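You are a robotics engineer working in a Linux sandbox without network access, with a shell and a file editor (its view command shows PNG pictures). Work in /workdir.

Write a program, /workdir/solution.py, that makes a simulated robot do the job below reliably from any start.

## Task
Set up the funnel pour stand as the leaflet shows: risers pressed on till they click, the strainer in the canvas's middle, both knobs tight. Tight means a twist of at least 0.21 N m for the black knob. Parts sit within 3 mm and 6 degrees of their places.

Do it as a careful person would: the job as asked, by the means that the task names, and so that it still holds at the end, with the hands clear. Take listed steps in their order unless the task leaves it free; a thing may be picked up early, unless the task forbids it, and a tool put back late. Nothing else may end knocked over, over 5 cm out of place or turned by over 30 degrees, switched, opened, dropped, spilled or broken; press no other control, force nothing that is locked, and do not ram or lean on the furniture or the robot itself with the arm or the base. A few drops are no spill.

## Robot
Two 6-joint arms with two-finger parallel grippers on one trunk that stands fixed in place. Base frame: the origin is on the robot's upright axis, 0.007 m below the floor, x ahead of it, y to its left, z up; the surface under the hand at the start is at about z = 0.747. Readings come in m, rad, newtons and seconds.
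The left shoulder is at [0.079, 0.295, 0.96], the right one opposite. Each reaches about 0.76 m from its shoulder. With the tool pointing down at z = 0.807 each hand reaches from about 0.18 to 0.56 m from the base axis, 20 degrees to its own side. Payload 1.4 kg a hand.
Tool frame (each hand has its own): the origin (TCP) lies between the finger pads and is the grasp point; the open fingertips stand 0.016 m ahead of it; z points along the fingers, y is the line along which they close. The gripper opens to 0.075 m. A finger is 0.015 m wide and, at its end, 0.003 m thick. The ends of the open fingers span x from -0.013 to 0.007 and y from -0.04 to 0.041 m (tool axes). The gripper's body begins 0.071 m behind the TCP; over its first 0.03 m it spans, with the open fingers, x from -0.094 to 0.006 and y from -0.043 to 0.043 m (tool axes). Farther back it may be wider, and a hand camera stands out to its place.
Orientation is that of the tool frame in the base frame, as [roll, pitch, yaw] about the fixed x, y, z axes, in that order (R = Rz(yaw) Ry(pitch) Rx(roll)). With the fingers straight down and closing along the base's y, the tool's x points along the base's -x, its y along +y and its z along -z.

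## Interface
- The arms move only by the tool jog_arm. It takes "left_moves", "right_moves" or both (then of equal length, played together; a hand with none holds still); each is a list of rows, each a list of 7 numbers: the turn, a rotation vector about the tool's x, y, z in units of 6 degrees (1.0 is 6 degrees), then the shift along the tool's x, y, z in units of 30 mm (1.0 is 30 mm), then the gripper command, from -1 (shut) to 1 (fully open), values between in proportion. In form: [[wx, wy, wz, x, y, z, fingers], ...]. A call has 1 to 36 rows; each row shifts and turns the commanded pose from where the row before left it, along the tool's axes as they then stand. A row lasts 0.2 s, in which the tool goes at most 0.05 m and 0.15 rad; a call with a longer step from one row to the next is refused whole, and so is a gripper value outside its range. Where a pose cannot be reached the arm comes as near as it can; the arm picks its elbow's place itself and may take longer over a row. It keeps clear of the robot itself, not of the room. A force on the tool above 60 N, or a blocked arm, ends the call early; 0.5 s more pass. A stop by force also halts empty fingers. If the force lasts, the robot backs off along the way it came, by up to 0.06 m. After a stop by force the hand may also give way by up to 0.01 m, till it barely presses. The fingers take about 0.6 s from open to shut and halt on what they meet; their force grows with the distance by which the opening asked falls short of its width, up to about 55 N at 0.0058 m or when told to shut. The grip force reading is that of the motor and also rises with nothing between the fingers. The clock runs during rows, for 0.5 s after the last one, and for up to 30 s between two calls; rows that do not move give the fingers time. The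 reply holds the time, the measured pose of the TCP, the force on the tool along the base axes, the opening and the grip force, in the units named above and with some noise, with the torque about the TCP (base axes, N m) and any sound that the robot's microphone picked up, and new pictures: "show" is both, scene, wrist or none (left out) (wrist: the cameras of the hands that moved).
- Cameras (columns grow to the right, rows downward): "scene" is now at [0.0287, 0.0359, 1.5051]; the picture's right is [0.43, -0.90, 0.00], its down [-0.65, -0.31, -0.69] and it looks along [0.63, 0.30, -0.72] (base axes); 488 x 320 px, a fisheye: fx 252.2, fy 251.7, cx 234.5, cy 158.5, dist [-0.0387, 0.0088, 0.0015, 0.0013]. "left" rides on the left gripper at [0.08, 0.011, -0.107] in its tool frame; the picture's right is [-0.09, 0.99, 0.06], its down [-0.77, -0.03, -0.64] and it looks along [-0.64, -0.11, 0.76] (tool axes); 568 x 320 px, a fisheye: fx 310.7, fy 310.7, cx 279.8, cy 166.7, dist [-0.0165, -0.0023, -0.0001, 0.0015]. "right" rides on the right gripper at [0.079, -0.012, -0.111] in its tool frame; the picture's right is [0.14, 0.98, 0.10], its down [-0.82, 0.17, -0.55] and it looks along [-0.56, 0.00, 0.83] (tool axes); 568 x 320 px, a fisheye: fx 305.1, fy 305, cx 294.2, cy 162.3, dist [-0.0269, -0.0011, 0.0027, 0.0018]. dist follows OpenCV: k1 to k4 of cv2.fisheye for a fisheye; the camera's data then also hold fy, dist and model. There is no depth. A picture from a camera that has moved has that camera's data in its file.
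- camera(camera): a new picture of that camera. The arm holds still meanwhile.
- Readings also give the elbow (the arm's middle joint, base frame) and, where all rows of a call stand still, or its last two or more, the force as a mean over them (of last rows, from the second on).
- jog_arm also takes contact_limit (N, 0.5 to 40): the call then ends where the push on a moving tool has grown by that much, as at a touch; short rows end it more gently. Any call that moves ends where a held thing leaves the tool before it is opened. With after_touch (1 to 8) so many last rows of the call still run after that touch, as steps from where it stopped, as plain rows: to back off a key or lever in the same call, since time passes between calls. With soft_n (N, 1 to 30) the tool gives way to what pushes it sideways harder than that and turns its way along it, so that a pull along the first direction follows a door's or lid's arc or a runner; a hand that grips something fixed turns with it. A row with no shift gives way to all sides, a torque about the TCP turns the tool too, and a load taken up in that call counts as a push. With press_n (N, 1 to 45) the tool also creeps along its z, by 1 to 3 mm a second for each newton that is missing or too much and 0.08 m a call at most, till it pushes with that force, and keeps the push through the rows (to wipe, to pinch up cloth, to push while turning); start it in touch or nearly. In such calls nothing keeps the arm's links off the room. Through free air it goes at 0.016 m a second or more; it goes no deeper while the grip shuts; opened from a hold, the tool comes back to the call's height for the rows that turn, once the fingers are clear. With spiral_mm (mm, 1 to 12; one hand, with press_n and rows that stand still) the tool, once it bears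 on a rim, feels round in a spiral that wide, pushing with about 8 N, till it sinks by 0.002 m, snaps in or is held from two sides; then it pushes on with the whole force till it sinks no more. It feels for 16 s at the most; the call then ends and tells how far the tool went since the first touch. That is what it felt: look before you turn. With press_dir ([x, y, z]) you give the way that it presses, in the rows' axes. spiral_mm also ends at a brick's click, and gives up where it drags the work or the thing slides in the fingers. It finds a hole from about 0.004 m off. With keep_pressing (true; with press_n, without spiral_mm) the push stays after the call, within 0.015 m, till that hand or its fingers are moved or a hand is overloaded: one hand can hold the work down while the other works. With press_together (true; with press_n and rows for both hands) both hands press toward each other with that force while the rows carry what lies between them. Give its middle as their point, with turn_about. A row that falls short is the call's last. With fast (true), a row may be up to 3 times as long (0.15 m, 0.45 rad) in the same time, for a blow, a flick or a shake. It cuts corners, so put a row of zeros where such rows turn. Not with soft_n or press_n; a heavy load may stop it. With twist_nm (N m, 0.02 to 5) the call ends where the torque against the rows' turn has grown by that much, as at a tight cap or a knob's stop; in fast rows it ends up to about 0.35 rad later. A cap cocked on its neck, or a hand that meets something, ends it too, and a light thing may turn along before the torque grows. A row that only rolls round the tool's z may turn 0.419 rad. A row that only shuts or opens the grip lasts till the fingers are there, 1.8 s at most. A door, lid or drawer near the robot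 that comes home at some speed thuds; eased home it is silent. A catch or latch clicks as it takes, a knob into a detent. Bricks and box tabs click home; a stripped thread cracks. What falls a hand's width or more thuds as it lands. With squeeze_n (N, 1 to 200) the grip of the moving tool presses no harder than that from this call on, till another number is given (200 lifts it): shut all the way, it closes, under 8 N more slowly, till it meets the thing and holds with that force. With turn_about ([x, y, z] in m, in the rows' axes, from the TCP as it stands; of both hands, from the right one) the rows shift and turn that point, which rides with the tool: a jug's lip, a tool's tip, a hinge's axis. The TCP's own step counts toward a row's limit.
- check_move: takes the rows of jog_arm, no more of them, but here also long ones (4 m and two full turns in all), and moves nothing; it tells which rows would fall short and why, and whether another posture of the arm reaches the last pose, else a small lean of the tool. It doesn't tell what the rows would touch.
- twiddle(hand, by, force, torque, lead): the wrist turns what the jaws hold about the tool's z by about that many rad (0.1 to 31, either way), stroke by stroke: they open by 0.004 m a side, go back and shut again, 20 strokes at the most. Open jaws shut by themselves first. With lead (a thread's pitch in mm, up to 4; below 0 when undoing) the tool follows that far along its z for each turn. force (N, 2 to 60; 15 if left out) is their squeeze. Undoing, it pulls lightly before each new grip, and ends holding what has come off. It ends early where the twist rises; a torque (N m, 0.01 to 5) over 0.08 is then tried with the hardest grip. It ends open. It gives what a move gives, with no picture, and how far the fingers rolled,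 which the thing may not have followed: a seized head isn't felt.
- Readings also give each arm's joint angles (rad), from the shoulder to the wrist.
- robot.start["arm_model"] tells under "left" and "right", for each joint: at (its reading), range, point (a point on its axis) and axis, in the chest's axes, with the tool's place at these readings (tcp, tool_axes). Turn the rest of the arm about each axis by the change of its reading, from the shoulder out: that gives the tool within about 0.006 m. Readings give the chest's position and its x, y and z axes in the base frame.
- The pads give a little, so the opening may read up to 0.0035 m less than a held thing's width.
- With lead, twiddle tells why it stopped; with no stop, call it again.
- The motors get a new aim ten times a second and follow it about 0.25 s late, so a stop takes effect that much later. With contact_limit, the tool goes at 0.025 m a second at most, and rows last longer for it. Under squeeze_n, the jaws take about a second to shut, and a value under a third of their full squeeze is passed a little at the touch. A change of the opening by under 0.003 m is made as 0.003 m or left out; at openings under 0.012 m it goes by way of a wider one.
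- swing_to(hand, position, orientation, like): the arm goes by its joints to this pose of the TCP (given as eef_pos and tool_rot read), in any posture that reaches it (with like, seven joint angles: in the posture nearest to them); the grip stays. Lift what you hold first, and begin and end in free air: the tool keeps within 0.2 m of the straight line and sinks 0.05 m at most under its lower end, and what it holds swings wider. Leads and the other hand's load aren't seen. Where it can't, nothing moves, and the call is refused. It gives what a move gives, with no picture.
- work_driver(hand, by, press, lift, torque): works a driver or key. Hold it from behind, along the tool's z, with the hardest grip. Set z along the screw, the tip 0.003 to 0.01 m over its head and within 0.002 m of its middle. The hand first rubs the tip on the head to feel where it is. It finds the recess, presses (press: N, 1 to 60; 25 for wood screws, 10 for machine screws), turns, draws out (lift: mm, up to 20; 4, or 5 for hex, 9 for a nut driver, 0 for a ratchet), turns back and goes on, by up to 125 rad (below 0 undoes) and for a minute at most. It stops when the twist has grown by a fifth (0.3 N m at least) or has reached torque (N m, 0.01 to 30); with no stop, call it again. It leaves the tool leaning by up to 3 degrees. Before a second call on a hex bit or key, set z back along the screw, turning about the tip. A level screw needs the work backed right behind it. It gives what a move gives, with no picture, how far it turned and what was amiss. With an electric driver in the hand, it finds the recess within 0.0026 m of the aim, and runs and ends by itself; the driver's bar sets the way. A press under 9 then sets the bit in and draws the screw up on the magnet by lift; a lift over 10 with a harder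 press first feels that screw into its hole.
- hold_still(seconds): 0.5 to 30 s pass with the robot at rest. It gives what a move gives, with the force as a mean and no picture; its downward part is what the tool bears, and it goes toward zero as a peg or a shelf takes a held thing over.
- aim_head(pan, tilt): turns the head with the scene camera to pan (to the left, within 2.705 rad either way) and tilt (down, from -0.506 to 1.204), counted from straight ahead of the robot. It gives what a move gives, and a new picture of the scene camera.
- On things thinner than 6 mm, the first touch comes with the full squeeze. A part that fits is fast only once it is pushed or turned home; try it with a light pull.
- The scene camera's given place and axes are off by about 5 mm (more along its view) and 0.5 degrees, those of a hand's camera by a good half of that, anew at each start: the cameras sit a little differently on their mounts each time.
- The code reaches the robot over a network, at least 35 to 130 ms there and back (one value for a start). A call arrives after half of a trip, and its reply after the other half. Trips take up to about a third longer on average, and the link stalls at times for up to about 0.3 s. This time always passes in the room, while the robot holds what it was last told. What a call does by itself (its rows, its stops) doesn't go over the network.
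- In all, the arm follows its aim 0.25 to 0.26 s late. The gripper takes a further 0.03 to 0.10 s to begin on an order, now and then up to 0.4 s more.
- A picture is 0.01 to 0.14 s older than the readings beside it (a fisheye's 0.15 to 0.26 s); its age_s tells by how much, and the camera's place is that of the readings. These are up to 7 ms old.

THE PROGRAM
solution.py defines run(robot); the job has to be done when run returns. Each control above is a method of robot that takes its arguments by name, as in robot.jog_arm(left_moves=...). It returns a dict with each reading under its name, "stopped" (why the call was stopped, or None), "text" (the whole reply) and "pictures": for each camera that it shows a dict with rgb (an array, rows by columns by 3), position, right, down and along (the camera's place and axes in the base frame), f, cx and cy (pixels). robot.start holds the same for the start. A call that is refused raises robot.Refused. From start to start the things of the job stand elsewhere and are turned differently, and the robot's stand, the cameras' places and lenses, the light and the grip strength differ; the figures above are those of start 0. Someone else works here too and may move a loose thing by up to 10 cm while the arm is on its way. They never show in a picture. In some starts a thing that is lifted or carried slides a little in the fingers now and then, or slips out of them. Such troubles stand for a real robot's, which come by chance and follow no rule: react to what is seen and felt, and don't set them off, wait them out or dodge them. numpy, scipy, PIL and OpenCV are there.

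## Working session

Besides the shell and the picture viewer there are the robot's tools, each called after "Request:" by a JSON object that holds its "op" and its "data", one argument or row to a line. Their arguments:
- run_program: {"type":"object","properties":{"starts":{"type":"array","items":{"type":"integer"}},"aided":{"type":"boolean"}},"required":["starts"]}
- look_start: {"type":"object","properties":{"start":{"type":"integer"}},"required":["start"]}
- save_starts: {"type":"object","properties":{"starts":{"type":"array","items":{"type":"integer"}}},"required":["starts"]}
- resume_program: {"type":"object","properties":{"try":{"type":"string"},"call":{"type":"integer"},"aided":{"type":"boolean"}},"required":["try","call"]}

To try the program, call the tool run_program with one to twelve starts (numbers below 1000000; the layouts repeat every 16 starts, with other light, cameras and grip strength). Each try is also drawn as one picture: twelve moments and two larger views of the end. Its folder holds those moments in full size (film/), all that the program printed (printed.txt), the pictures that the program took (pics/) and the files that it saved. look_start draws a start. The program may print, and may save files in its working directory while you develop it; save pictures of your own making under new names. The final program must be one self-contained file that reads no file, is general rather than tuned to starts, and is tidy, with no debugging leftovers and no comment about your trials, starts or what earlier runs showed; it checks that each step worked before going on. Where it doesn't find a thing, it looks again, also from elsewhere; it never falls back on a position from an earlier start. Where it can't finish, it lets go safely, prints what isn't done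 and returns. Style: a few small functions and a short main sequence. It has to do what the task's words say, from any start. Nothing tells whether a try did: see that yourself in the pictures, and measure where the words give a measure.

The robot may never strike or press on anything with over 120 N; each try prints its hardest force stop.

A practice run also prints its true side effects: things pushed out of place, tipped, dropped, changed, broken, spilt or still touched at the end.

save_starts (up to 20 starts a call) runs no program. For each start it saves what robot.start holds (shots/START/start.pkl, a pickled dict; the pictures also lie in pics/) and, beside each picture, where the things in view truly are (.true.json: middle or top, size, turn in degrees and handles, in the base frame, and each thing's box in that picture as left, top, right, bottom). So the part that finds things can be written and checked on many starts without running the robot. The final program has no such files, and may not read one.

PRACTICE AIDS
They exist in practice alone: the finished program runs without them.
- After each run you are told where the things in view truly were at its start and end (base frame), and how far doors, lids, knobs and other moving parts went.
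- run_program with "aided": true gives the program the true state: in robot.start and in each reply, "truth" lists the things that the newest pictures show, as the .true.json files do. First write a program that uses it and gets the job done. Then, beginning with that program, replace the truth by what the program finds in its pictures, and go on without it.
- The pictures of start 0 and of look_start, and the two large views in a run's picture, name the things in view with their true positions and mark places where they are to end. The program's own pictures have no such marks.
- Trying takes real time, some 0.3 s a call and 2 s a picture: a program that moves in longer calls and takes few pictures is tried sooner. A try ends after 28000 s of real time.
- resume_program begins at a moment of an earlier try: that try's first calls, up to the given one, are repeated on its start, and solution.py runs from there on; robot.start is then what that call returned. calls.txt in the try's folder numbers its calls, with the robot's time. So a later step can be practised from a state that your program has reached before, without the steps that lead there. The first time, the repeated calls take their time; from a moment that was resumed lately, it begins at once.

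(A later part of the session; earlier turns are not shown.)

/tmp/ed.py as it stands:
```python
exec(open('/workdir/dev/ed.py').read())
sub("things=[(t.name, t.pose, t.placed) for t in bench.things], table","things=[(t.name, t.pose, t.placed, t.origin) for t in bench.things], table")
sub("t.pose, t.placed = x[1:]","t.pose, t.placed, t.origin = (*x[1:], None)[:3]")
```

```bash
cd /workdir && cat src/b_view.py && cat dev/hook.py dev/build.sh dev/unsnap.py dev/simbase.py
```

```text
# ---------------------------------------------------------------- pictures

RESTING = [0.01, 0.01, 0.004, 0.012, 0.012, 0.2]  # how far a thing on the table may differ from a guess
OPPONENT = np.array([[0.33, 0.33, 0.33], [1.0, -1.0, 0.0], [0.4, 0.4, -0.8]], np.float32)


def gradients(rgb):
    smooth, level = cv2.GaussianBlur(rgb, (0, 0), 0.8), cv2.GaussianBlur(rgb, (0, 0), 5) + 20
    return [cv2.transform(cv2.Sobel(smooth, -1, a, 1 - a, scale=0.125) / level, OPPONENT) for a in (1, 0)]


def edginess(gx, gy, nx, ny):
    """From 0 to 1: how clearly the gradients show an edge across a normal."""
    across, along = (np.sqrt(np.einsum("ijk,ijk->ij", g, g)) for g in (gx * nx + gy * ny, gx * ny - gy * nx))
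    strength = np.maximum(across - 0.7 * along, 0)
    return strength / (strength + 0.03)


def tint(rgb):
    """Redness, yellowness and brightness, as logarithms."""
    r, g, b = np.moveaxis(np.log(rgb + 12), -1, 0)
    return np.stack([r - g, (r + g) / 2 - b, np.max([r, g, b], axis=0)], axis=-1)


class View:
    """One picture, with its lens, the camera's pose and the things (shape, pose) that may block it."""

    def __init__(self, picture):
        self.rgb = np.ascontiguousarray(picture["rgb"][..., :3], np.float32)
        self.size = np.array(self.rgb.shape[1::-1])
        self.focal = np.array([picture["f"], picture.get("fy", picture["f"])])
        self.centre = np.array([picture["cx"], picture["cy"]])
        self.lens = np.r_[np.asarray(picture["dist"])[::-1], 1.0]
        self.pose = frame(picture["right"], picture["down"], picture["along"], picture["position"])
        self.blockers, self.others = [], []
        self.gradients = gradients(self.rgb)

    def pixels(self, local):
        r = np.maximum(np.hypot(local[..., 0], local[..., 1]), 1e-9)
        theta = np.minimum(np.arctan2(r, local[..., 2]), 1.5)
        return local[..., :2] * (theta * np.polyval(self.lens, theta ** 2) / r)[..., None] * self.focal + self.centre

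    def project(self, points):
        return self.pixels(apply(inv(self.pose), points))

    def rays(self, pixels):
        flat = (np.asarray(pixels, float) - self.centre) / self.focal
        theta = bent = norm(flat, axis=-1, keepdims=True)
        for _ in range(5):
            theta = bent / np.polyval(self.lens, theta ** 2)
        return np.concatenate([unit(flat) * np.sin(theta), np.cos(theta)], axis=-1) @ self.pose[:3, :3].T

    def on_level(self, pixels, z):
        rays = self.rays(pixels)
        return self.pose[:3, 3] + rays * (z - self.pose[2, 3]) / np.minimum(rays[..., 2:], -1e-3)

    def sample(self, image, pixels):
        grid = np.asarray(pixels, np.float32)
        out = cv2.remap(image, grid.reshape(len(grid), -1, 2), None, cv2.INTER_LINEAR, borderMode=cv2.BORDER_REPLICATE)
        return out.reshape(grid.shape[:-1] + image.shape[2:])

    def shows(self, points):
        uv = self.project(points)
        clear = ((uv > 3) & (uv < self.size - 4)).all(axis=1) & (norm((uv - self.centre) / self.focal, axis=1) < 0.98)
        clear[clear] = ~hidden(self.blockers + self.others, points[clear], self.pose[:3, 3])
        return clear

    def outline(self, shape, pose):
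        """The shape's visible edge samples: own points, pixels, normals in the picture and lengths."""
        index = shape.outline(apply(inv(pose), self.pose[:3, 3]))
        index = index[self.shows(apply(pose, shape.points[index]))]
        points, half = shape.points[index], shape.tangents[index] / 2
        a, uv, b = self.project(apply(pose, np.array([points - half, points, points + half])))
        return points, uv, unit(b - a) @ [[0, 1], [-1, 0]], np.minimum(norm(b - a, axis=1), 6)

    def edginess(self, pixels, normals):
        """Edginess across each sample's normal, at pixels given as samples by places."""
        return edginess(*(self.sample(g, pixels) for g in self.gradients), *normals.T.astype(np.float32)[..., None, None])


class Edges:
    """The edges that a picture offers near a shape's outline, and how a pose agrees with them."""

    def __init__(self, view, shape, pose, reach):
        self.view = view
        self.points, self.uv, self.normals, self.length = view.outline(shape, pose)
        steps = np.arange(-reach - 1, reach + 2)
        e = np.zeros((0, len(steps)))
        if len(self.uv):
            e = view.edginess(self.uv[:, None] + self.normals[:, None] * steps[:, None], self.normals)
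        before, here, after = e[:, :-2], e[:, 1:-1], e[:, 2:]
        self.strength = np.where((here >= before) & (here > after), np.maximum(here - 0.12, 0), 0)
        self.offsets = steps[1:-1] + np.clip((after - before) / (4 * here - 2 * before - 2 * after + 1e-6), -0.5, 0.5)

    def travel(self, local_pose):
        return ((self.view.pixels(apply(local_pose, self.points)) - self.uv) * self.normals).sum(axis=1)

    def match(self, travel, width):
        """For each sample: how far off its likeliest edge lies (pixels), and that edge's weight."""
        miss = self.offsets - travel[:, None]
        weight = self.strength * np.exp(-0.5 * (miss / width) ** 2)
        rows, best = np.arange(len(miss)), weight.argmax(axis=1)
        return miss[rows, best], weight[rows, best]


def fit(views, shape, pose, slack, prior=None, widths=(5, 2.5, 1.3)):
    """Fits a shape's edges to pictures. slack is the prior pose's uncertainty: three shifts and three turns, or six such steps.

    Returns the pose, a score from 0 to 1 and the information matrix that the pictures gave."""
    prior = pose if prior is None else prior
    stiffness = inv(slack.T @ slack if np.ndim(slack) == 2 else np.diag(np.square(slack)))
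    for width in widths:
        found = [Edges(view, shape, pose, int(2 * width + 2)) for view in views]
        for _ in range(4):
            info, pull, score, total = np.zeros((6, 6)), np.zeros(6), 0.0, 10.0
            trials = [pose] + [nudged(pose, 1e-5 * e) for e in np.eye(6)]
            for edges in found:
                back = inv(edges.view.pose)
                travel = np.array([edges.travel(back @ T) for T in trials])
                slope = (travel[1:] - travel[0]) / 1e-5
                miss, weight = edges.match(travel[0], width)
                weighted = slope * weight * edges.length / (6 * width ** 2)
                info, pull = info + weighted @ slope.T, pull + weighted @ miss
                score, total = score + weight @ edges.length, total + edges.length.sum()
            pose = nudged(pose, np.linalg.solve(info + stiffness, pull + stiffness @ gap(pose, prior)))
    return pose, score / total, info


def slide(view, shape, pose, reach, count=1):
    """The best shifts of the shape's outline over the picture, as turns about the camera."""
    _, uv, normals, length = view.outline(shape, pose)
    if len(uv) < 8:
        return [np.eye(4)]
    keep = slice(None, None, 1 + len(uv) // 200)
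    uv, normals, length = uv[keep], normals[keep], length[keep]
    eye, rays = view.pose[:3, 3], view.rays(uv)
    middle = unit(rays.mean(axis=0))
    first = unit(np.cross(middle, view.pose[:3, 0]))
    axes = np.array([first, np.cross(middle, first)]) / view.focal[0]
    flow = np.stack([view.project(eye + rays + np.cross(axis, rays)) - uv for axis in axes], axis=1)
    steps = np.arange(-(reach // 2), reach // 2 + 1) * 2.0
    grid = np.stack(np.meshgrid(steps, steps), axis=-1).reshape(-1, 2)
    score = (length @ view.edginess(uv[:, None] + grid @ flow, normals)).reshape(len(steps), -1).astype(np.float32)
    peaks = np.where(score >= cv2.dilate(score, np.ones((5, 5))), score, 0).ravel()
    return [shift(eye) @ turn(grid[i] @ axes) @ shift(-eye) for i in np.argsort(-peaks)[:count]]


def likeness(view, colour, table, points):
    """From 0 to 1: how much the picture at these points has a colour (low and high tints) and not the table's."""
    seen = tint(view.sample(view.rgb, view.project(points)))
    relative = seen - table[2] * Z
    alike = np.exp(-0.5 * (((relative - relative.clip(*colour)) / [0.08, 0.1, 0.15]) ** 2).sum(axis=-1))
    if colour is not WOOD:
        alike *= 1 - np.exp(-0.5 * (((seen - table) / [0.08, 0.1, 0.4]) ** 2).sum(axis=-1))
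    return np.where(view.shows(points.reshape(-1, 3)).reshape(alike.shape), alike, 0.1).astype(np.float32)


def sweep(view, shape, poses, span, coloured):
    """Slides a shape's outline at each pose over a top view of the table. Returns the best matches as (score, pose)."""
    eye = view.pose[:3, 3]
    middle = np.r_[poses[0][:2, 3], apply(poses[0], shape.points)[:, 2].mean()]
    cell = max(0.8 * norm(middle - eye) / view.focal[0], min(shape.radius / 22, 0.004))
    (nx, ny), rim = (np.array(span) / cell).astype(int), int(1.8 * shape.radius / cell)
    plane = middle + np.moveaxis(np.mgrid[-nx - rim:nx + rim + 1, -ny - rim:ny + rim + 1, 0:1][..., 0], 0, -1) * cell
    shown = view.shows(plane.reshape(-1, 3)).reshape(plane.shape[:2])
    gy, gx = gradients(view.sample(cv2.GaussianBlur(view.rgb, (0, 0), 0.4 * cell * view.focal[0] / norm(middle - eye)), view.project(plane)))
    edges = [np.where(shown, edginess(gx, gy, *np.float32([np.sin(a), -np.cos(a)])), 0.2) for a in np.arange(12) * np.pi / 12]
    alike, scores = coloured(plane), []
    for pose in poses:
        index = shape.outline(apply(inv(pose), eye))
        ends = apply(pose, shape.points[index] + np.multiply.outer([-0.5, 0.5], shape.tangents[index])) - eye
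        a, b = (ends * (middle[2] - eye[2]) / ends[..., 2:] + eye - middle)[..., :2] / cell
        length = np.cumsum(norm(b - a, axis=1))
        even = np.searchsorted(length, np.linspace(0, length[-1], 64))
        places, ways = ((a + b)[even] / 2).clip(-rim, rim), np.round(np.arctan2(*(b - a)[even].T[::-1]) * 12 / np.pi).astype(int) % 12
        inside = 0.55 * places[::4] + 0.45 * places.mean(axis=0)
        outline = sum(edges[k][i:i + 2 * nx + 1, j:j + 2 * ny + 1] for k, (i, j) in zip(ways, places.round().astype(int) + rim))
        colour = sum(alike[i:i + 2 * nx + 1, j:j + 2 * ny + 1] for i, j in inside.round().astype(int) + rim)
        scores.append(outline * np.sqrt(colour))
    scores = np.array(scores)
    peaks = np.argwhere(scores >= np.maximum(maximum_filter(scores, 7, mode="wrap"), 0.7 * scores.max()))
    peaks = peaks[np.argsort(-scores[tuple(peaks.T)])[:5]]
    return [(scores[k, i, j], shift((i - nx) * cell, (j - ny) * cell, 0) @ poses[k]) for k, i, j in peaks]


def search(view, thing, centre, span):
    """The likeliest resting pose of a thing within span (x, y) of a point on the table, and its score."""
    kind, best = thing.kind, (0.0, None)
    around = centre + np.mgrid[-1:1:15j, -1:1:15j, 0:1].reshape(3, -1).T * (np.r_[span, 0] + kind.shape.radius)
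    around = around[view.shows(around)]
    if len(around) < 10:
        return best
    coloured = partial(likeness, view, thing.colour, np.median(tint(view.sample(view.rgb, view.project(around))), axis=0))
    matches = []
    for rest in kind.rests:
        yaws = np.arange(0, 360 // kind.sides if abs(rest[2, 2]) > 0.99 else 360, 7.5 if kind.shape.radius < 0.1 else 3) * DEG
        odds = 1.0 if rest is kind.rests[0] else 0.88
        matches += [(odds * score, odds, pose) for score, pose in sweep(view, kind.shape, shift(centre) @ spin(Z, yaws) @ rest, span, coloured)]
    for _, odds, start in sorted(matches, key=lambda match: -match[0])[:7]:
        if kind.shape.half[2] * norm(start[:2, 3] - centre[:2]) > 2 * MM * (view.pose[2, 3] - centre[2]):  # a tall thing looks different there
            start = sweep(view, kind.shape, start[None], (0.02, 0.02), coloured)[0][1]
        pose, score, _ = fit([view], kind.shape, start, RESTING, widths=(3, 2, 1.3))
        inside = apply(pose, 0.55 * kind.shape.points + 0.45 * kind.shape.points.mean(axis=0))
        best = max(best, (odds * score * np.sqrt(coloured(inside).mean()), pose), key=lambda found: found[0])
    return best


def stud_first(view, thing, pose):
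    """Turns a post's pose end for end where the picture shows its stud at the other end."""
    def evidence(pose):
        stud = apply(pose, np.outer([0.133, 0.136, 0.139], Z))
        sight, before = unit(view.pose[:3, 3] - stud[1]), 0 if thing.pose is None else 0.04 * thing.pose[:3, 2] @ pose[:3, 2]
        if not (view.shows(stud).all() and -0.55 < sight @ pose[:3, 2] < 0.7):
            return before
        across = np.outer([-0.008, 0, 0.008], unit(np.cross(sight, pose[:3, 2])))
        left, middle, right = tint(view.sample(view.rgb, view.project(stud + across[:, None]))).mean(axis=1) * [2, 1.5, 1]
        return before + min(norm(middle - left), norm(middle - right)) - 0.22

    return max(pose, pose @ shift(POST_LENGTH * MM * Z) @ spin(X, np.pi), key=evidence) if thing.kind is POST else pose


def best_of(fits):
    return max(fits, key=lambda found: found[1])


def track(view, shape, pose, slack, reach, spread=(0, 0, 0, 0, 0, 0)):
    """Fits a shape that lies within reach pixels of a pose, or of poses spread around it. Returns pose and score."""
    starts = [nudged(pose, np.array(step)) for step in itertools.product(*({-s, 0, s} for s in spread))]
    return best_of(fit([view], shape, move @ start, slack, start)[:2]
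                   for start in starts for move in [np.eye(4), *slide(view, shape, start, reach, 2)])

# ---- development hooks
import pickle, time, traceback
np.set_printoptions(precision=2, suppress=True, linewidth=220)
np.set_printoptions(precision=1)
LOG, LINES, STATE, ROOM = [], [], {}, {}
def log(*a):
    open('log.txt', 'a').write("%6.1f #%d " % (STATE.get('clock', 0), STATE.get('calls', 0)) + " ".join("%.3f" % x if isinstance(x, float) else str(x) for x in a) + "\n")
class Spy:
    def __init__(s, robot): s.r = robot; s.start = robot.start; s.Refused = robot.Refused; s.see(robot.start)
    def see(s, r):
        STATE['clock'] = r.get('clock', STATE.get('clock', 0))
        if r.get('truth'):
            STATE['truth'] = r['truth']
            for t in r['truth']:
                if t['name'] == 'drip pan': STATE['P'] = true_pose(t, PAN)
    def __getattr__(s, n):
        def call(**k):
            STATE['calls'] = STATE.get('calls', 0) + 1
            if STATE['calls'] > STATE.get('cap', 1e9) or STATE['clock'] > STATE.get('until', 1e9): raise TimeoutError('cap')
            if LOG and 'things' in LOG[-1]: LOG[-1]['after'] = [(t.name, t.pose) for t in STATE['bench'].things]
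            r = getattr(s.r, n)(**k); s.see(r)
            if LOG: pickle.dump(LOG.pop(), open('log.pkl', 'ab'))
            LOG.append(dict(n=n, k=k, r=r, i=STATE['calls']))
            if 'clock' in r:
                extra = [l for l in r['text'].split('\n') if not l.startswith(('clock', 'left_', 'right_', 'chest', 'head', 'left joints', 'right joints'))]
                extra = [l for l in extra if not ('so far' in l and l in LINES)]; LINES.extend(l for l in extra if 'so far' in l)
                if extra: log('   >', n, ' | '.join(extra))
            return r
        return call
_look = Arm.look
def look(self, *hints):
    v = _look(self, *hints); b = STATE['bench'] = self.bench
    LOG[-1].update(pose=v.pose, tool=self.tool, width=self.width, q=self.q, aim=self.aim, mount=self.mount, table=b.table, things=[(t.name, t.pose) for t in b.things], tag=STATE.get('tag'), held=self.held and self.held.name, hold=self.hold)
    return v
Arm.look = look
def true_pose(t, kind):
    return shift(t['centre']) @ spin(Z, (t['yaw'] + (180 if kind is POST else 0)) * DEG) @ spin(Y, t['tilt'] * DEG) @ shift(-kind.shape.centre[2] * Z)
KINDS = {'drip pan': PAN, 'primed canvas': CANVAS, 'pink strainer': STRAINER, 'square post': POST, 'oak bridge': BRIDGE, 'purple funnel': FUNNEL, 'white funnel': FUNNEL, 'teal funnel': FUNNEL, 'yellow riser': RISER, 'black knob': KNOB, 'funnel stand': STAND}
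def wrap(main):
    def run(robot):
        try: main(Spy(robot))
        except Exception: print(traceback.format_exc().split('\n')[-2][:100]); log(' / '.join(l.strip()[20:] for l in traceback.format_exc().split('\n') if 'File' in l), traceback.format_exc().split('\n')[-2])
        finally:
            import resource
            log('cpu', int(time.process_time()), 'MB', resource.getrusage(0).ru_maxrss // 1000); pickle.dump(LOG.pop(), open('log.pkl', 'ab'))
    return run
PANS = [(.50,.19),(.45,-.01),(.59,.04),(.42,.065),(.54,-.02),(.45,.05),(.50,.25),(.56,-.06),(.54,-.10),(.56,.03),(.56,.045),(.40,.11),(.555,-.07),(.45,.03),(.46,.03),(.47,.08)]
YAWS = [-89,-84,88,-91,83,-83,-73,-79,-88,-74,-77,-87,-90,90,76,-97]
def layout(P):
    return int(np.argmin(norm(np.array(PANS) - P[:2, 3], axis=1) * 300 + abs(np.array(YAWS) - np.arctan2(P[1, 0], P[0, 0]) / DEG)))
def truly(thing):
    c = [true_pose(t, thing.kind) for t in STATE.get('truth', []) if thing.name in t['name']]
    return min(c, key=lambda T: norm(T[:3, 3] - thing.pose[:3, 3])) if c else None
def rel(thing):
    T = truly(thing)
    if T is None or 'P' not in STATE: return ''
    T = inv(STATE['P']) @ T
    b = STATE['bench']; c = thing.kind.shape.centre; B = inv(b.pan.pose) @ (b.holder.tool @ b.holder.hold if b.holder and b.holder.held is thing else thing.pose)
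    return 'TRUE %s tilt %.0f yaw %.0f ERR %s' % ((apply(T, c) - c).round(4) * 1000, angle(T[:3, 2], Z) / DEG, np.arctan2(T[1, 0], T[0, 0]) / DEG, (apply(B, c) - apply(T, c)).round(4) * 1000)
def snap(bench, tag):
    K = bench.loose_knob
    S = dict(loose=K and (bench.arms.index(K[0]), bench.things.index(K[1]), *K[2:], K[1].wound, K[1].twists), things=[(t.name, t.pose, t.placed, t.origin) for t in bench.things], table=bench.table, top=bench.top, P=STATE.get('P'), off=bench.head_error,
             arms=[dict({k: getattr(a, k) for k in ('error', 'aim', 'opening', 'hold', 'mount')}, held=a.held and bench.things.index(a.held)) for a in bench.arms])
    pickle.dump(S, open('snap%d.pkl' % (STATE['calls']), 'wb')); log('SNAP', tag)
def unsnap(robot):
    _, STATE['calls'], S = min(SNAPS, key=lambda s: abs(s[0] - robot.start['clock'])); S = pickle.loads(S)
    robot.start['pictures'] = {h: robot.camera(camera=h)['pictures'][h] for h in ('left', 'right')}
    STATE['bench'] = bench = Bench(robot); bench.things += [Thing('support', k, WOOD) for k in (REST, TRESTLE)]
    for t, x in zip(bench.things, S['things']): t.pose, t.placed, t.origin = (*x[1:], None)[:3]
    bench.table, bench.top, STATE['P'], bench.head_error = S['table'], S['top'], S['P'], S['off']
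    for a, d in zip(bench.arms, S['arms']):
        a.__dict__.update(d); a.held = a.held and bench.things[a.held]; a.note(robot.start)
    if S.get('loose'):
        a, t, *K, turns, twists = S['loose']; t = bench.things[t]; t.wound, t.twists = turns, twists; bench.loose_knob = (bench.arms[a], t, *K)
    return bench
#!/bin/bash
# build.sh eN [023/14:368 ...]
cd /workdir; cat src/[a-y]_*.py dev/hook.py dev/$1.py > solution.py; shift
python3 - "$@" >> solution.py <<'PY'
import sys,re
S=[]
for a in sys.argv[1:]:
    run,call=a.split(':');run='runs/'+run.replace('/','_start')
    clock=float(re.search(r'([\d.]+) #%s SNAP'%call,open(run+'/log.txt').read()).group(1))
    S.append((clock,int(call),open(f'{run}/snap{call}.pkl','rb').read()))
print('SNAPS =',S)
PY
python3 dev/check.py
exec(open('/workdir/dev/simbase.py').read())
import re
def benchat(run,call):
    """the bench as at the last snapshot before a call, with the arms as they stood at the call"""
    d='/workdir/runs/'+run.replace('/','_start');n=max(int(f.split('snap')[1][:-4]) for f in glob.glob(d+'/snap*.pkl') if int(f.split('snap')[1][:-4])<=call)
    S=pickle.load(open(f'{d}/snap{n}.pkl','rb'));b=Bench(Fake(0));b.things += [Thing('support', k, WOOD) for k in (REST, TRESTLE)]
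    for t, x in zip(b.things, S['things']): t.pose, t.placed, t.origin = (*x[1:], None)[:3]
    b.table,b.top,b.head_error=S['table'],S['top'],S['off']
    for a,dd in zip(b.arms,S['arms']): a.__dict__.update(dd); a.held = a.held and b.things[a.held]
    return b
exec(open('/workdir/dev/data.py').read())
class Fake:
    def __init__(s,k): s.start=pickle.load(open(f'/workdir/shots/{k}/start.pkl','rb'))
SC=scenes()
def mkbench(s):
    b=Bench(Fake(s));T={(t['name'],tuple(t['centre'])):t for p,tt in SC[s] for t in tt}
    for t in T.values():
        c=[th for th in b.things if th.name in t['name'] and th.pose is None]
        if c:c[0].pose=true_pose(t,c[0].kind)
    b.table=b.pan.pose[2,3];b.pan.placed=True;D=dict(pickle.load(open(f'/workdir/dev/det{s}.pkl','rb')))
    for th in b.things:
        if th.pose is None: th.pose=shift(gap(D['drip pan'],b.pan.pose)[:3])@D[th.name];th.pose[2,3]=b.table
    for name, kind in ("canvas", REST), ("bridge", TRESTLE):
        part, = b.named(name);b.things.append(Thing("support", kind, None));b.things[-1].pose = part.pose @ inv(part.kind.rests[0])
    H=ConvexHull([t.centre[:2] for t in b.things]).equations;g=np.mgrid[.2:.7:.02,-.6:.6:.02,1:2].reshape(3,-1).T
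    g=g[(g@H.T).max(1)<0]*[1,1,b.table];b.top=g[BRIDGE.shape.distance(apply(inv(part.pose),g))>.045,:2]
    return b
def seats(b):
    far = lambda seats: sorted(seats, key=lambda s: -(b.pan.pose @ s)[0, 3])
    return [('riser', s) for s in far([shift(x * .042, y * .042, .0085) for x in (1, -1) for y in (1, -1)])]+[(n,shift(x*MM,0,z*MM)) for n,x,z in [('canvas',0,38.5),('strainer',0,55.5),('post',125,8.5),('post',-125,8.5),('bridge',0,134.5),('knob',125,144.5),('knob',-125,144.5),('purple funnel',-56,119),('white funnel',0,119),('teal funnel',56,119)]]
def log(*a):
    global LAST;LAST=a
ROOM={}
```

```bash
cd /workdir && cat src/h_steps.py
```

```text
# ---------------------------------------------------------------- the leaflet's steps

TAPS = MM * np.vstack([np.zeros((2, 3)), ring(1.7, 0, sides=6)[[0, 3, 5, 2, 4, 1]], ring(3.2, 0, sides=8)[np.arange(8) * 3 % 8]])
CANVAS_SEAT, STUD_TIP, PITCH = 38.5 * MM, 6 * MM, 1.25 * MM
NOTCH, TIGHT = np.pi / 16, 0.29  # a knob is turned notch by notch (rad) till its twist has grown by so much (N m)


def feel_in(arm, seat, rim, taps=TAPS):
    """Lowers the held part onto its seat; as long as it stays up on the rim, lifts it and tries again close by.

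    It passes the rim on the shoulder's own arc, which it keeps to however that joint jerks."""
    for count, offset in enumerate(taps):
        mouth, arc = shift(offset) @ over(arm, seat, rim), arm.levers(arm.q, apply(arm.hold, arm.held.kind.foot))[1, :3]
        arm.settle(shift(7 * MM * arc / arc[2]) @ mouth, NEAR * [1, 1, 1.3, 1.5, 1.5, 1])
        if arm.touch(mouth, 2 * MM, arc / arc[2]) < -2 * MM and (tap(arm, seat, offset) > 0.25 * rim or arm.held.kind is FUNNEL):
            sight(arm)
        log("tapped", np.multiply(offset, 1000), off_seat(arm, seat) * 1000, rel(arm.held))
        height = off_seat(arm, seat)[2]
        if -TOO_LOW < height < min(0.6 * rim, 0.01 + 0.004 * count) or arm.bench.clicked:
            return
        arm.move(shift((0.008 + max(rim - height, 0)) * Z) @ arm.tool)
        sight(arm)
    raise Trouble("the %s doesn't go in" % arm.held.name)


def take_by_nub(arm, pose):
    """Moves the fingers up a riser that stands on its peg, till their tips bear on its shoulder."""
    arm.grip(0.044)
    arm.hold = shift(np.array([3, 0, 16]) * MM - apply(arm.hold, 0.03 * Z)) @ arm.hold
    tool = pose @ inv(arm.hold)
    arm.settle(shift(0.01 * Z) @ tool, NEAR * [1.5, 1.5, 1.3, 1, 1, 3])
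    arm.grip(0.022)
    height = arm.touch(tool, 0.01)
    arm.grip(0)
    log("nub", height * 1000, arm.width, rel(arm.held))


def press_riser(arm, seat):
    """Sets the riser on its peg and pushes ever harder till it clicks. For more than the pads would bear, it is taken by its nub."""
    bench = arm.bench
    try:
        line_up(arm, seat, 0.018)
        feel_in(arm, seat, 0.0097)
    except Trouble:
        if not bench.clicked:
            raise
    pose = bench.use(arm).held.pose
    for attempt, forces in enumerate([(6, 12, 20, 28), (14, 28, 34, 40, 45, 50), (28, 40, 45, 50, 54)]):
        if attempt:
            take_by_nub(arm, pose)
        base = arm.q
        for force in *forces, 0:
            with suppress(Trouble):  # a hard push may be reported as a blocked arm
                arm.push(base, force * (not bench.clicked))
            log("push", force, off_seat(arm, seat) * 1000, arm.reply[arm.name + "_wrist_force"], arm.width)
            if bench.clicked:
                return


def lay_canvas(arm, seat):
    """The hand can't lie flat so low. It hooks the far side behind the risers' nubs, sinks with a loose grip and draws the fingers off."""
    def tilted(tilt, pull=0.0):
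        return nearest(shift(CANVAS_SEAT * Z) @ CANVAS.turns, seat) @ shift((0.055 - pull) * X) @ spin(Y, tilt) @ shift(-0.052 * X)

    def ease(goal, pace, wider=0.0):
        if arm.width > 0.008:
            with suppress(Trouble):  # the canvas is meant to leave the fingers
                if wider:
                    arm.grip(arm.width + wider, 3)
                arm.move(goal, pace)
            log("hooked", rel(arm.held), arm.width, gap(arm.tool, goal)[:3] * 1000, gap(P, STATE.get('P', UPRIGHT))[:2] * 1000)

    dip, last = angle(seat[:3, 2], Z), 8 * DEG
    line_up(arm, tilted(dip), 0.016)
    arm.settle(over(arm, tilted(dip)), 1.5 * NEAR)
    log("down", rel(arm.held))
    arm.grip(0, 3)
    start, (hooked, drawn, free) = arm.tool, (over(arm, tilted(last, pull) @ prised(dip - last), -0.003) for pull in (0.01, 0.02, 0.05))
    P = STATE.get('P', UPRIGHT)
    for part in 0.33, 0.67, 1:
        ease(nudged(start, part * gap(start, hooked)), 0.005)
    for _ in range(3):
        if arm.tool[2, 3] > hooked[2, 3] + 6 * MM:
            ease(hooked, 0.005, 3 * MM)
    ease(drawn, 0.005)
    ease(free, 0.005, 4 * MM)
    arm.hold = inv(arm.tool) @ arm.bench.pan.pose @ tilted(0, 0.003)


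def stand_strainer(arm, seat):
    line_up(arm, seat, 0.009)
    for attempt in range(6):
        arm.settle(over(arm, seat, 4 * MM))
        arm.settle(over(arm, seat, 0.5 * MM), NEAR * [1, 1, 0.5, 1, 1, 2])
        sight(arm)
        log("set", off_seat(arm, seat) * 1000, rel(arm.held))
        if norm(off_seat(arm, seat)[:3] * [1, 1, 0.5]) < (1.1 + 0.2 * attempt) * MM:
            return


def stand_post(arm, seat):
    """The post goes in leaning, one corner first; drawn into the socket's corner, it is set upright."""
    def foot(lean, slide, height):
        tipped = shift((0.01 + slide) * corner) @ turn(lean * DEG * unit(np.cross(Z, corner))) @ shift(-0.01 * corner)
        return over(arm, seat @ tipped, height)

    for reach, corner in zip((3, 4.5, 6, 6), sorted(box(1, 1, 0)[::2], key=lambda corner: -arm.hold[2, :3] @ corner)):
        line_up(arm, seat, 0.036)
        arm.settle(foot(8, -reach * MM, 0.034), NEAR * 1.6)
        height = arm.touch(foot(8, -reach * MM, 0), -0.015)
        log("corner", corner, height * 1000, rel(arm.held))
        for lean, slide, sink in (8, 0, 2), (8, reach, 3), (4, reach, 4), (0, reach - 1, 6), (0, 0, 9):
            arm.move(foot(lean, slide * MM, height - sink * MM), 0.004)
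        if tap(arm, seat) < 0.012:
            return
        arm.move(over(arm, seat, 0.045))
    raise Trouble("the post doesn't go in")


def lay_bridge(arm, seat):
    """The end by the hand goes on first. Held loosely, the other end is swung to and fro till it drops on its stud."""
    def swung(rise, swing=0, along=0):
        ends = spin(Z, swing / (2 * SPAN)) @ spin(Y, -rise / (2 * SPAN))
        return seat @ shift(BRIDGE.foot + along * MM * X) @ ends @ shift(-BRIDGE.foot)

    for height in 3 * MM, -MM, MM, -MM:
        line_up(arm, swung(20), 0.024)
        feel_in(arm, swung(20), 0.016)
        sight(arm)
        for alongs, swing in ((0,), 6), ((2, -2), 9):
            arm.settle(over(arm, swung(12), 3 * MM), NEAR * [1, 1, 1, 0.6, 0.6, 0.4])
            arm.grip(0, 2)
            for along, aside in [*itertools.product(alongs, (0, swing, -swing)), (0, 0)]:
                arm.move(over(arm, swung(0, aside, along), height - abs(along) * MM), 0.003)
            arm.grip(0)
            seen = sight(arm)
            ends = apply(inv(arm.bench.pan.pose @ seat) @ arm.held.pose, np.outer([1, -1], BRIDGE.foot))
            log("swung", ends.ravel() * 1000, rel(arm.held))
            if seen and abs(ends[:, 2]).max() < 0.009:
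                return
        arm.move(shift(0.03 * Z) @ arm.tool, 0.005)
    raise Trouble("the bridge doesn't go on")


def takes_bridge_along(arm, seat):
    """Tries the held knob with a light pull: on its thread it lifts the bridge's end."""
    bench, low, (bridge,) = arm.bench, arm.tool, arm.bench.named("bridge")
    view = arm.look()
    view.others = bench.cover(bridge)
    before = track(view, BRIDGE.shape, bridge.pose, [0.005, 0.005, 0.001, 0.008, 0.008, 0.03], 10)[0]
    arm.settle(shift(0.012 * Z) @ low, NEAR * [3, 3, 1.3, 2, 2, 3])
    view = arm.look()
    view.others, rise = bench.cover(bridge), arm.tool[2, 3] - low[2, 3]
    way = bench.pan.pose[:3, 0] * np.sign(seat[0, 3])
    lifted = nudged(before, rise * np.r_[Z / 2, np.cross(way, Z) / (2 * SPAN * MM)])
    stayed, came = (fit([view], BRIDGE.shape, pose, [0.5 * MM] * 3 + [0.003] * 3, widths=(2.5, 1.3))[1] for pose in (before, lifted))
    log("pull", rise * 1000, stayed, came, rel(arm.held), rel(bridge))
    return came > stayed or rise < 5 * MM


def stroke_arc(arm, knob, seat):
    """The knob's poses, notch by notch, along the longest stroke that the arm has room for."""
    circle = seat @ spin(Z, -NOTCH * np.arange(48))
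    cost = arm.effort(over(arm, circle), 0.055, knob) + strain(arm.joints(over(arm, circle, 0.03)))
    return circle[min((slice(first, first + count + 1) for first in range(0, 32, 2) for count in (4, 8, 12)),
                      key=lambda part: cost[part].max() - 4 * np.log(part.stop - part.start))]


def wind(arm, arc, enough=np.inf):
    """Turns a threaded knob down stroke by stroke, for so many turns or till it is tight; toward the thread's end it feels the twist at each notch.

    The knob is tight when the twist has ended a stroke, and is there again at once in a new grip."""
    knob, higher, twists, stiff = arm.held, 1.5 * MM, arm.held.twists, False
    for _ in range(300 // (len(arc) - 1)):
        level = higher + max(STUD_TIP - MM - PITCH * knob.wound, 0)
        with suppress(Trouble):
            arm.grip(0.055)
            back = arc[norm(arc - inv(arm.bench.pan.pose) @ knob.pose, axis=(1, 2)).argmin()::-1]
            arm.follow(arm.joints(over(arm, back, level + MM)))
            arm.relax()
            arm.settle(over(arm, arc[0], level), NEAR * [2, 2, 1.2, 2, 2, 3])
            arm.grip(0, KNOB.squeeze)
            if not 0.025 < arm.width < 0.0335:  # the fingers have slid off its top, or have the bridge
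                higher = np.clip(higher + 2 * MM * np.sign(arm.width - 0.03), -6 * MM, 8 * MM)
                log("  regrip", arm.width, rel(arm.held))
                continue
            notches, retry = 4 if knob.wound < 3.5 else 1, stiff
            for count, path in enumerate(arm.joints(over(arm, arc[1:], level)).reshape(-1, notches, 6)):
                twists.append(arm.follow(path, 0.012)[arm.name + "_moment"][2])
                knob.wound += notches * NOTCH / (2 * np.pi)
                stiff = twists[-1] > np.median(twists) + TIGHT
                if stiff:
                    break
            log("  stroke", count, twists[-4:], arm.width, rel(arm.held))
            if stiff and retry and count < 2 or knob.wound > enough:
                log("tight" if stiff else "started", knob.wound, np.median(twists), twists[-6:], rel(arm.held))
                return
    let_go(arm)
    raise Failure("a knob doesn't get tight")


def screw_knob(arm, seat):
    """Starts the knob on its thread. The first one is left loose, so that the frame still gives; the second is tightened."""
    bench, arc = arm.bench, stroke_arc(arm, arm.held, seat)
    log("arc", len(arc))
    for count, offset in enumerate(TAPS[1:]):
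        if count % 3 == 0:
            line_up(arm, arc[0], STUD_TIP + 0.008)
        bench.use(arm).settle(shift(offset) @ over(arm, arc[0], STUD_TIP + 5 * MM))
        height = tap(arm, arc[0], offset)
        arm.follow(arm.joints(shift(offset) @ over(arm, arc[1:], height - MM)))
        if takes_bridge_along(arm, seat):
            with suppress(Trouble):
                arm.settle(over(arm, arc[-1], STUD_TIP - MM), 2 * NEAR)
            wind(arm, arc, np.inf if bench.loose_knob else 0.7)
            bench.loose_knob = bench.loose_knob or (arm, arm.held, arm.hold, seat, bench.pan.pose[2, 3])
            return
    raise Trouble("the knob doesn't catch its thread")


def tighten_first_knob(bench):
    """Goes back to the knob that was left loose, with the hand and the hold that started it."""
    arm, knob, hold, seat, level = bench.loose_knob
    bench.move(bench.pan, shift((level - bench.pan.pose[2, 3]) * Z) @ bench.pan.pose)
    arm.hold, arm.opening = hold, 0.055
    arc = stroke_arc(arm, knob, seat)
    bench.use(arm).travel(arm.joints(over(arm, arc[0], 0.035)))
    for reach, height in (40, 0.02), (12, STUD_TIP):
        view, place = arm.look(), bench.pan.pose @ shift((STUD_TIP - 2 * MM) * Z) @ seat
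        view.others = []
        pose, score = track(view, KNOB.shape, place, [0.01, 0.01, 0.0005, 0.01, 0.01, 0.2], reach)
        log("return", score, gap(place, pose) * 1000, rel(knob))
        if score < FOUND:
            raise Trouble("the knob isn't where it was left")
        bench.move(bench.pan, shift(gap(place, pose)[:3]) @ bench.pan.pose)
        arm.settle(over(arm, arc[0], height), 2 * NEAR)
    knob.pose, arm.held = arm.tool @ hold, knob
    wind(arm, arc)
    bench.loose_knob = None
    let_go(arm)
    knob.pose = bench.pan.pose @ seat


def straighten_frame(arm):
    """The frame has play in its sockets. The hand draws it upright by the part that it holds, while the other hand watches."""
    bench, (bridge,) = arm.bench, arm.bench.named("bridge")
    for _ in range(4):
        arm.push(arm.q)
        view = arm.other.look()
        view.others = bench.cover(bench.pan)
        pan, found = track(view, PAN.shape, bench.pan.pose, RESTING, 12)
        view.others, upright = bench.cover(bridge), pan @ inv(bench.pan.pose) @ bridge.pose
        pose, score = track(view, BRIDGE.shape, upright, [0.004, 0.004, 0.0003, 0.001, 0.001, 0.004], 12)
        sway = gap(upright, pose)[:3] @ pan[:3, 1]
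        log("sway", found, score, sway * 1000, rel(bridge), rel(arm.held))
        if min(found, score) < FOUND or not MM < abs(sway) < 7 * MM:
            return
        arm.settle(shift(-sway.clip(-2 * MM, 2 * MM) * pan[:3, 1]) @ arm.tool, NEAR * [0.7, 0.7, 1, 1, 1, 1])


def hang_funnel(arm, seat):
    line_up(arm, seat, 0.045)
    feel_in(arm, seat, 0.0295, 2.5 * TAPS)
    straighten_frame(arm)


# Each step: the part, its seats in the pan's frame (mm; the orange stripe is at -y) and how it goes on.
STEPS = [("riser", box(PEG, PEG, (PAN_FLOOR, PAN_FLOOR))[::2], press_riser),
         ("canvas", [(0, 0, 38.5)], lay_canvas),
         ("strainer", [(0, 0, 55.5)], stand_strainer),
         ("post", [(SPAN, 0, PAN_FLOOR), (-SPAN, 0, PAN_FLOOR)], stand_post),
         ("bridge", [(0, 0, 134.5)], lay_bridge),
         ("knob", [(SPAN, 0, 144.5), (-SPAN, 0, 144.5)], screw_knob),
         ("purple funnel", [(-56, 0, 115)], hang_funnel),
         ("white funnel", [(0, 0, 115)], hang_funnel),
         ("teal funnel", [(56, 0, 115)], hang_funnel)]
```

```bash
cd /workdir && ls runs/069_start122 && sed -n '770,900p' runs/069_start122/calls.txt | cut -c1-220; cat runs/069_start122/printed.txt
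```

```text
calls.txt
film
film.png
pics
printed.txt
solution.py
770 1424.6 s jog_arm
771 1426.0 s jog_arm
772 1427.4 s jog_arm
773 1428.8 s jog_arm
774 1430.2 s jog_arm
775 1431.6 s jog_arm
776 1433.0 s jog_arm
777 1434.2 s jog_arm
778 1435.4 s jog_arm
779 1437.2 s jog_arm
780 1444.5 s jog_arm
781 1445.3 s swing_to
782 1445.4 s camera
783 1455.1 s jog_arm
784 1455.9 s swing_to
785 1463.1 s jog_arm
786 1464.0 s swing_to
787 1464.0 s camera
788 1465.5 s jog_arm
789 1466.9 s jog_arm
790 1467.0 s camera
791 1468.4 s jog_arm
792 1469.8 s jog_arm
793 1471.2 s jog_arm
794 1472.6 s jog_arm
795 1474.0 s jog_arm
796 1475.4 s jog_arm
797 1476.8 s jog_arm
798 1478.2 s jog_arm
799 1479.7 s jog_arm
800 1481.0 s jog_arm
801 1482.5 s jog_arm
802 1484.0 s jog_arm
803 1485.5 s jog_arm
804 1486.8 s jog_arm
805 1488.0 s jog_arm
806 1490.0 s jog_arm
807 1490.1 s camera
808 1494.3 s jog_arm
809 1495.2 s swing_to
810 1495.9 s swing_to
811 1497.1 s jog_arm
812 1499.3 s jog_arm
813 1506.0 s jog_arm
814 1506.8 s swing_to
815 1508.3 s aim_head
816 1512.0 s jog_arm
817 1512.8 s swing_to
818 1512.9 s camera
819 1515.6 s swing_to
820 1517.4 s jog_arm
821 1520.0 s jog_arm
822 1520.8 s swing_to
823 1522.0 s aim_head
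824 1525.6 s jog_arm
825 1526.5 s swing_to
826 1526.5 s camera
827 1529.2 s swing_to
828 1531.0 s jog_arm
829 1533.5 s jog_arm
830 1534.4 s swing_to
831 1535.5 s aim_head
832 1539.2 s jog_arm
833 1540.0 s swing_to
834 1540.1 s camera
835 1542.9 s swing_to
836 1544.7 s jog_arm
837 1547.3 s jog_arm
838 1548.1 s swing_to
839 1549.2 s aim_head
840 1552.9 s jog_arm
841 1553.8 s swing_to
842 1553.8 s camera
843 1556.5 s swing_to
844 1558.3 s jog_arm
845 1560.9 s jog_arm
846 1561.7 s swing_to
847 1562.8 s aim_head
848 1566.5 s jog_arm
849 1567.3 s swing_to
850 1567.4 s camera
851 1570.0 s swing_to
852 1571.8 s jog_arm
853 1574.4 s jog_arm
854 1575.2 s swing_to
855 1576.4 s aim_head
856 1580.1 s jog_arm
857 1580.9 s swing_to
858 1581.0 s camera
859 1583.5 s swing_to
860 1585.3 s jog_arm
861 1588.1 s jog_arm
862 1588.9 s swing_to
863 1590.1 s aim_head
864 1593.8 s jog_arm
865 1594.6 s swing_to
866 1594.7 s camera
867 1597.4 s swing_to
868 1599.2 s jog_arm
869 1601.8 s jog_arm
870 1602.6 s swing_to
871 1603.8 s aim_head
Not finished: the post isn't in its place. Not in place: bridge, purple funnel, teal funnel, post, post, white funnel, knob, knob.
```

```bash
cd /workdir && cat dev/pics.py dev/carry.py dev/ed.py dev/data.py | head -120; cat dev/strip_subs.py
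```

```text
"""pics.py run/start cols scale call...: the program's pictures by call number"""
import sys,glob,cv2,numpy as np,json
d='/workdir/runs/'+sys.argv[1].replace('/','_start')
calls=[int(l.split()[0]) for l in open(d+'/calls.txt') if l.split()[-1] in('camera','aim_head')]
P=sorted(glob.glob(d+'/pics/*.png'),key=lambda f:int(f.split('/')[-1].split('_')[0]))[3:]
assert len(P)==len(calls),(len(P),len(calls))
M=dict(zip(calls,P))
if __name__=='__main__':
    cols,sc=int(sys.argv[2]),float(sys.argv[3]);ims=[]
    for c in map(int,sys.argv[4:]):
        im=cv2.imread(M[c]);im=im if 'scene' in M[c] else im[::-1,::-1]
        im=cv2.resize(cv2.copyMakeBorder(im,0,0,0,568-im.shape[1],0),None,fx=sc,fy=sc,interpolation=cv2.INTER_AREA)
        cv2.putText(im,'%d %s'%(c,M[c].split('_')[-1][:-4]),(3,14),0,.5,(0,255,0),1);ims.append(im)
        j=json.load(open(M[c][:-3]+'json'));print(c,j['position'],j['along'])
    ims+=[ims[0]*0]*(-len(ims)%cols)
    cv2.imwrite('/tmp/m.png',np.vstack([np.hstack(ims[i:i+cols]) for i in range(0,len(ims),cols)]))
"""carry.py RUN: how far toward the robot (x) carried parts go, against the pick-up place and the nearest thing at the start"""
exec(open('/workdir/dev/vz.py').read())
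import sys
for d in sorted(glob.glob('/workdir/runs/%s*'%sys.argv[1])):
    L=entries(d.split('/')[-1]);held={};prev=None;o=''
    for e in L:
        r=e['r']
        if 'things' in e:
            held[e['k']['camera']]=(e['held'],e['hold'])
            if 'x0' not in held and e['i']>60: held['x0']=min(apply(p,dict([k[:2] for k in KIT])[n].shape.centre)[0] for n,p in e['things'] if p is not None and n!='support')
        for h in 'left','right':
            rows=e['k'].get(h+'_moves')
            if rows and held.get(h,(None,))[0] and rows[0][6]==-1 and len(rows)>8 and prev[h+'_gripper_width']>.008:
                a,b,c=prev[h+'_tool_rot'];T=shift(prev[h+'_eef_pos'])@spin(Z,c)@spin(Y,b)@spin(X,a);P=[T[:3,3]]
                for w in rows: T=T@shift(np.array(w[3:6])*.03)@turn(np.array(w[:3])*6*DEG);P.append(T[:3,3])
                P=np.array(P);k=P[:,0].argmin();j=P[:,1].argmin()
                if P[k,0]<min(P[0,0],P[-1,0],held['x0'])-.01: o+=' #%d %s x%.0f z%.2f;'%(e['i'],held[h][0][:4],(P[k,0]-held['x0'])*1000,P[k,2])
                if P[j,1]<min(P[0,1],P[-1,1],-.3)-.03: o+=' #%d %s y%.0f z%.2f;'%(e['i'],held[h][0][:4],(P[j,1]-P[0,1])*1000,P[j,2])
                if len(sys.argv)>2 and e['i']==int(sys.argv[2]): print(P.round(3))
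        if 'left_eef_pos' in r: prev=r
    print(d[14:],o)
import glob
def sub(old,new,count=1):
    hits=[f for f in glob.glob('/workdir/src/*.py')+['/workdir/dev/hook.py'] if old in open(f).read()]
    assert len(hits)==1 and open(hits[0]).read().count(old)==count,(old,hits)
    s=open(hits[0]).read();open(hits[0],'w').write(s.replace(old,new))
def redef(head,new):
    """replaces the def/class starting with `head`"""
    hits=[f for f in glob.glob('/workdir/src/*.py')+['/workdir/dev/hook.py'] if '\n'+head in open(f).read()];assert len(hits)==1,(head,hits)
    L=open(hits[0]).read().split('\n');i=[k for k,l in enumerate(L) if l.startswith(head)];assert len(i)==1,(head,i);i=i[0]
    ind=len(head)-len(head.lstrip());j=i+1
    while j<len(L) and (not L[j].strip() or len(L[j])-len(L[j].lstrip())>ind): j+=1
    while not L[j-1].strip(): j-=1
    L[i:j]=new.strip('\n').split('\n') if new else [];open(hits[0],'w').write('\n'.join(L))
__name__='x'
exec(open('/workdir/dev/reach.py').read())
import time,sys
np.set_printoptions(precision=2,suppress=True,linewidth=220)
KINDS = {'drip pan': PAN, 'primed canvas': CANVAS, 'pink strainer': STRAINER, 'square post': POST, 'oak bridge': BRIDGE, 'purple funnel': FUNNEL, 'white funnel': FUNNEL, 'teal funnel': FUNNEL, 'yellow riser': RISER, 'black knob': KNOB, 'funnel stand': STAND}
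def scenes():
    C=pickle.load(open('/workdir/dev/scenes.pkl','rb')) if os.path.exists('/workdir/dev/scenes.pkl') else {}
    n=len(C)
    for f in sorted(glob.glob('/workdir/runs/*/log.pkl')):
        run=f.split('/')[-2]
        if 13<=int(run[:3])<50 and run not in C:
            C[run]=[(e['r']['pictures']['scene'],e['r'].get('truth')) for e in pickle.load(open(f,'rb'))[:8] if e['n']=='aim_head' and e['i']<9]
    if len(C)>n: pickle.dump(C,open('/workdir/dev/scenes.pkl','wb'))
    return {int(k.split('start')[1]):v for k,v in C.items() if v}
sub("            used = (1, 1, 1)\n", "")
sub("    height = arm.touch(tool, 0.01)\n", "    arm.touch(tool, 0.01)\n")
sub("""        try:
            if bench.setbacks and not thing.perched:""", """        with suppress(Trouble, bench.robot.Refused):
            if bench.setbacks and not thing.perched:""")
sub("        except (Trouble, bench.robot.Refused) as trouble:\n", "")
sub("""unsnap(robot) if robot.start["clock"] > 5 else Bench(robot)""", "Bench(robot)")
sub("""        if not bench.pan.placed:
            take_stock(bench)""", "        take_stock(bench)")
sub("""                if not any(t.placed and norm(apply(bench.pan.pose, place) - t.pose[:3, 3]) < 0.01 for t in bench.named(name)):
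                    install(""", "                install(")
sub("thing = bench.holder and bench.holder.held", "thing = None")
sub('''    def on_level(self, pixels, z):
        rays = self.rays(pixels)
        return self.pose[:3, 3] + rays * (z - self.pose[2, 3]) / np.minimum(rays[..., 2:], -1e-3)

''', '')
sub("score, pose, view = max(found, key=lambda entry: entry[0])", "_, pose, view = max(found, key=lambda entry: entry[0])")
```

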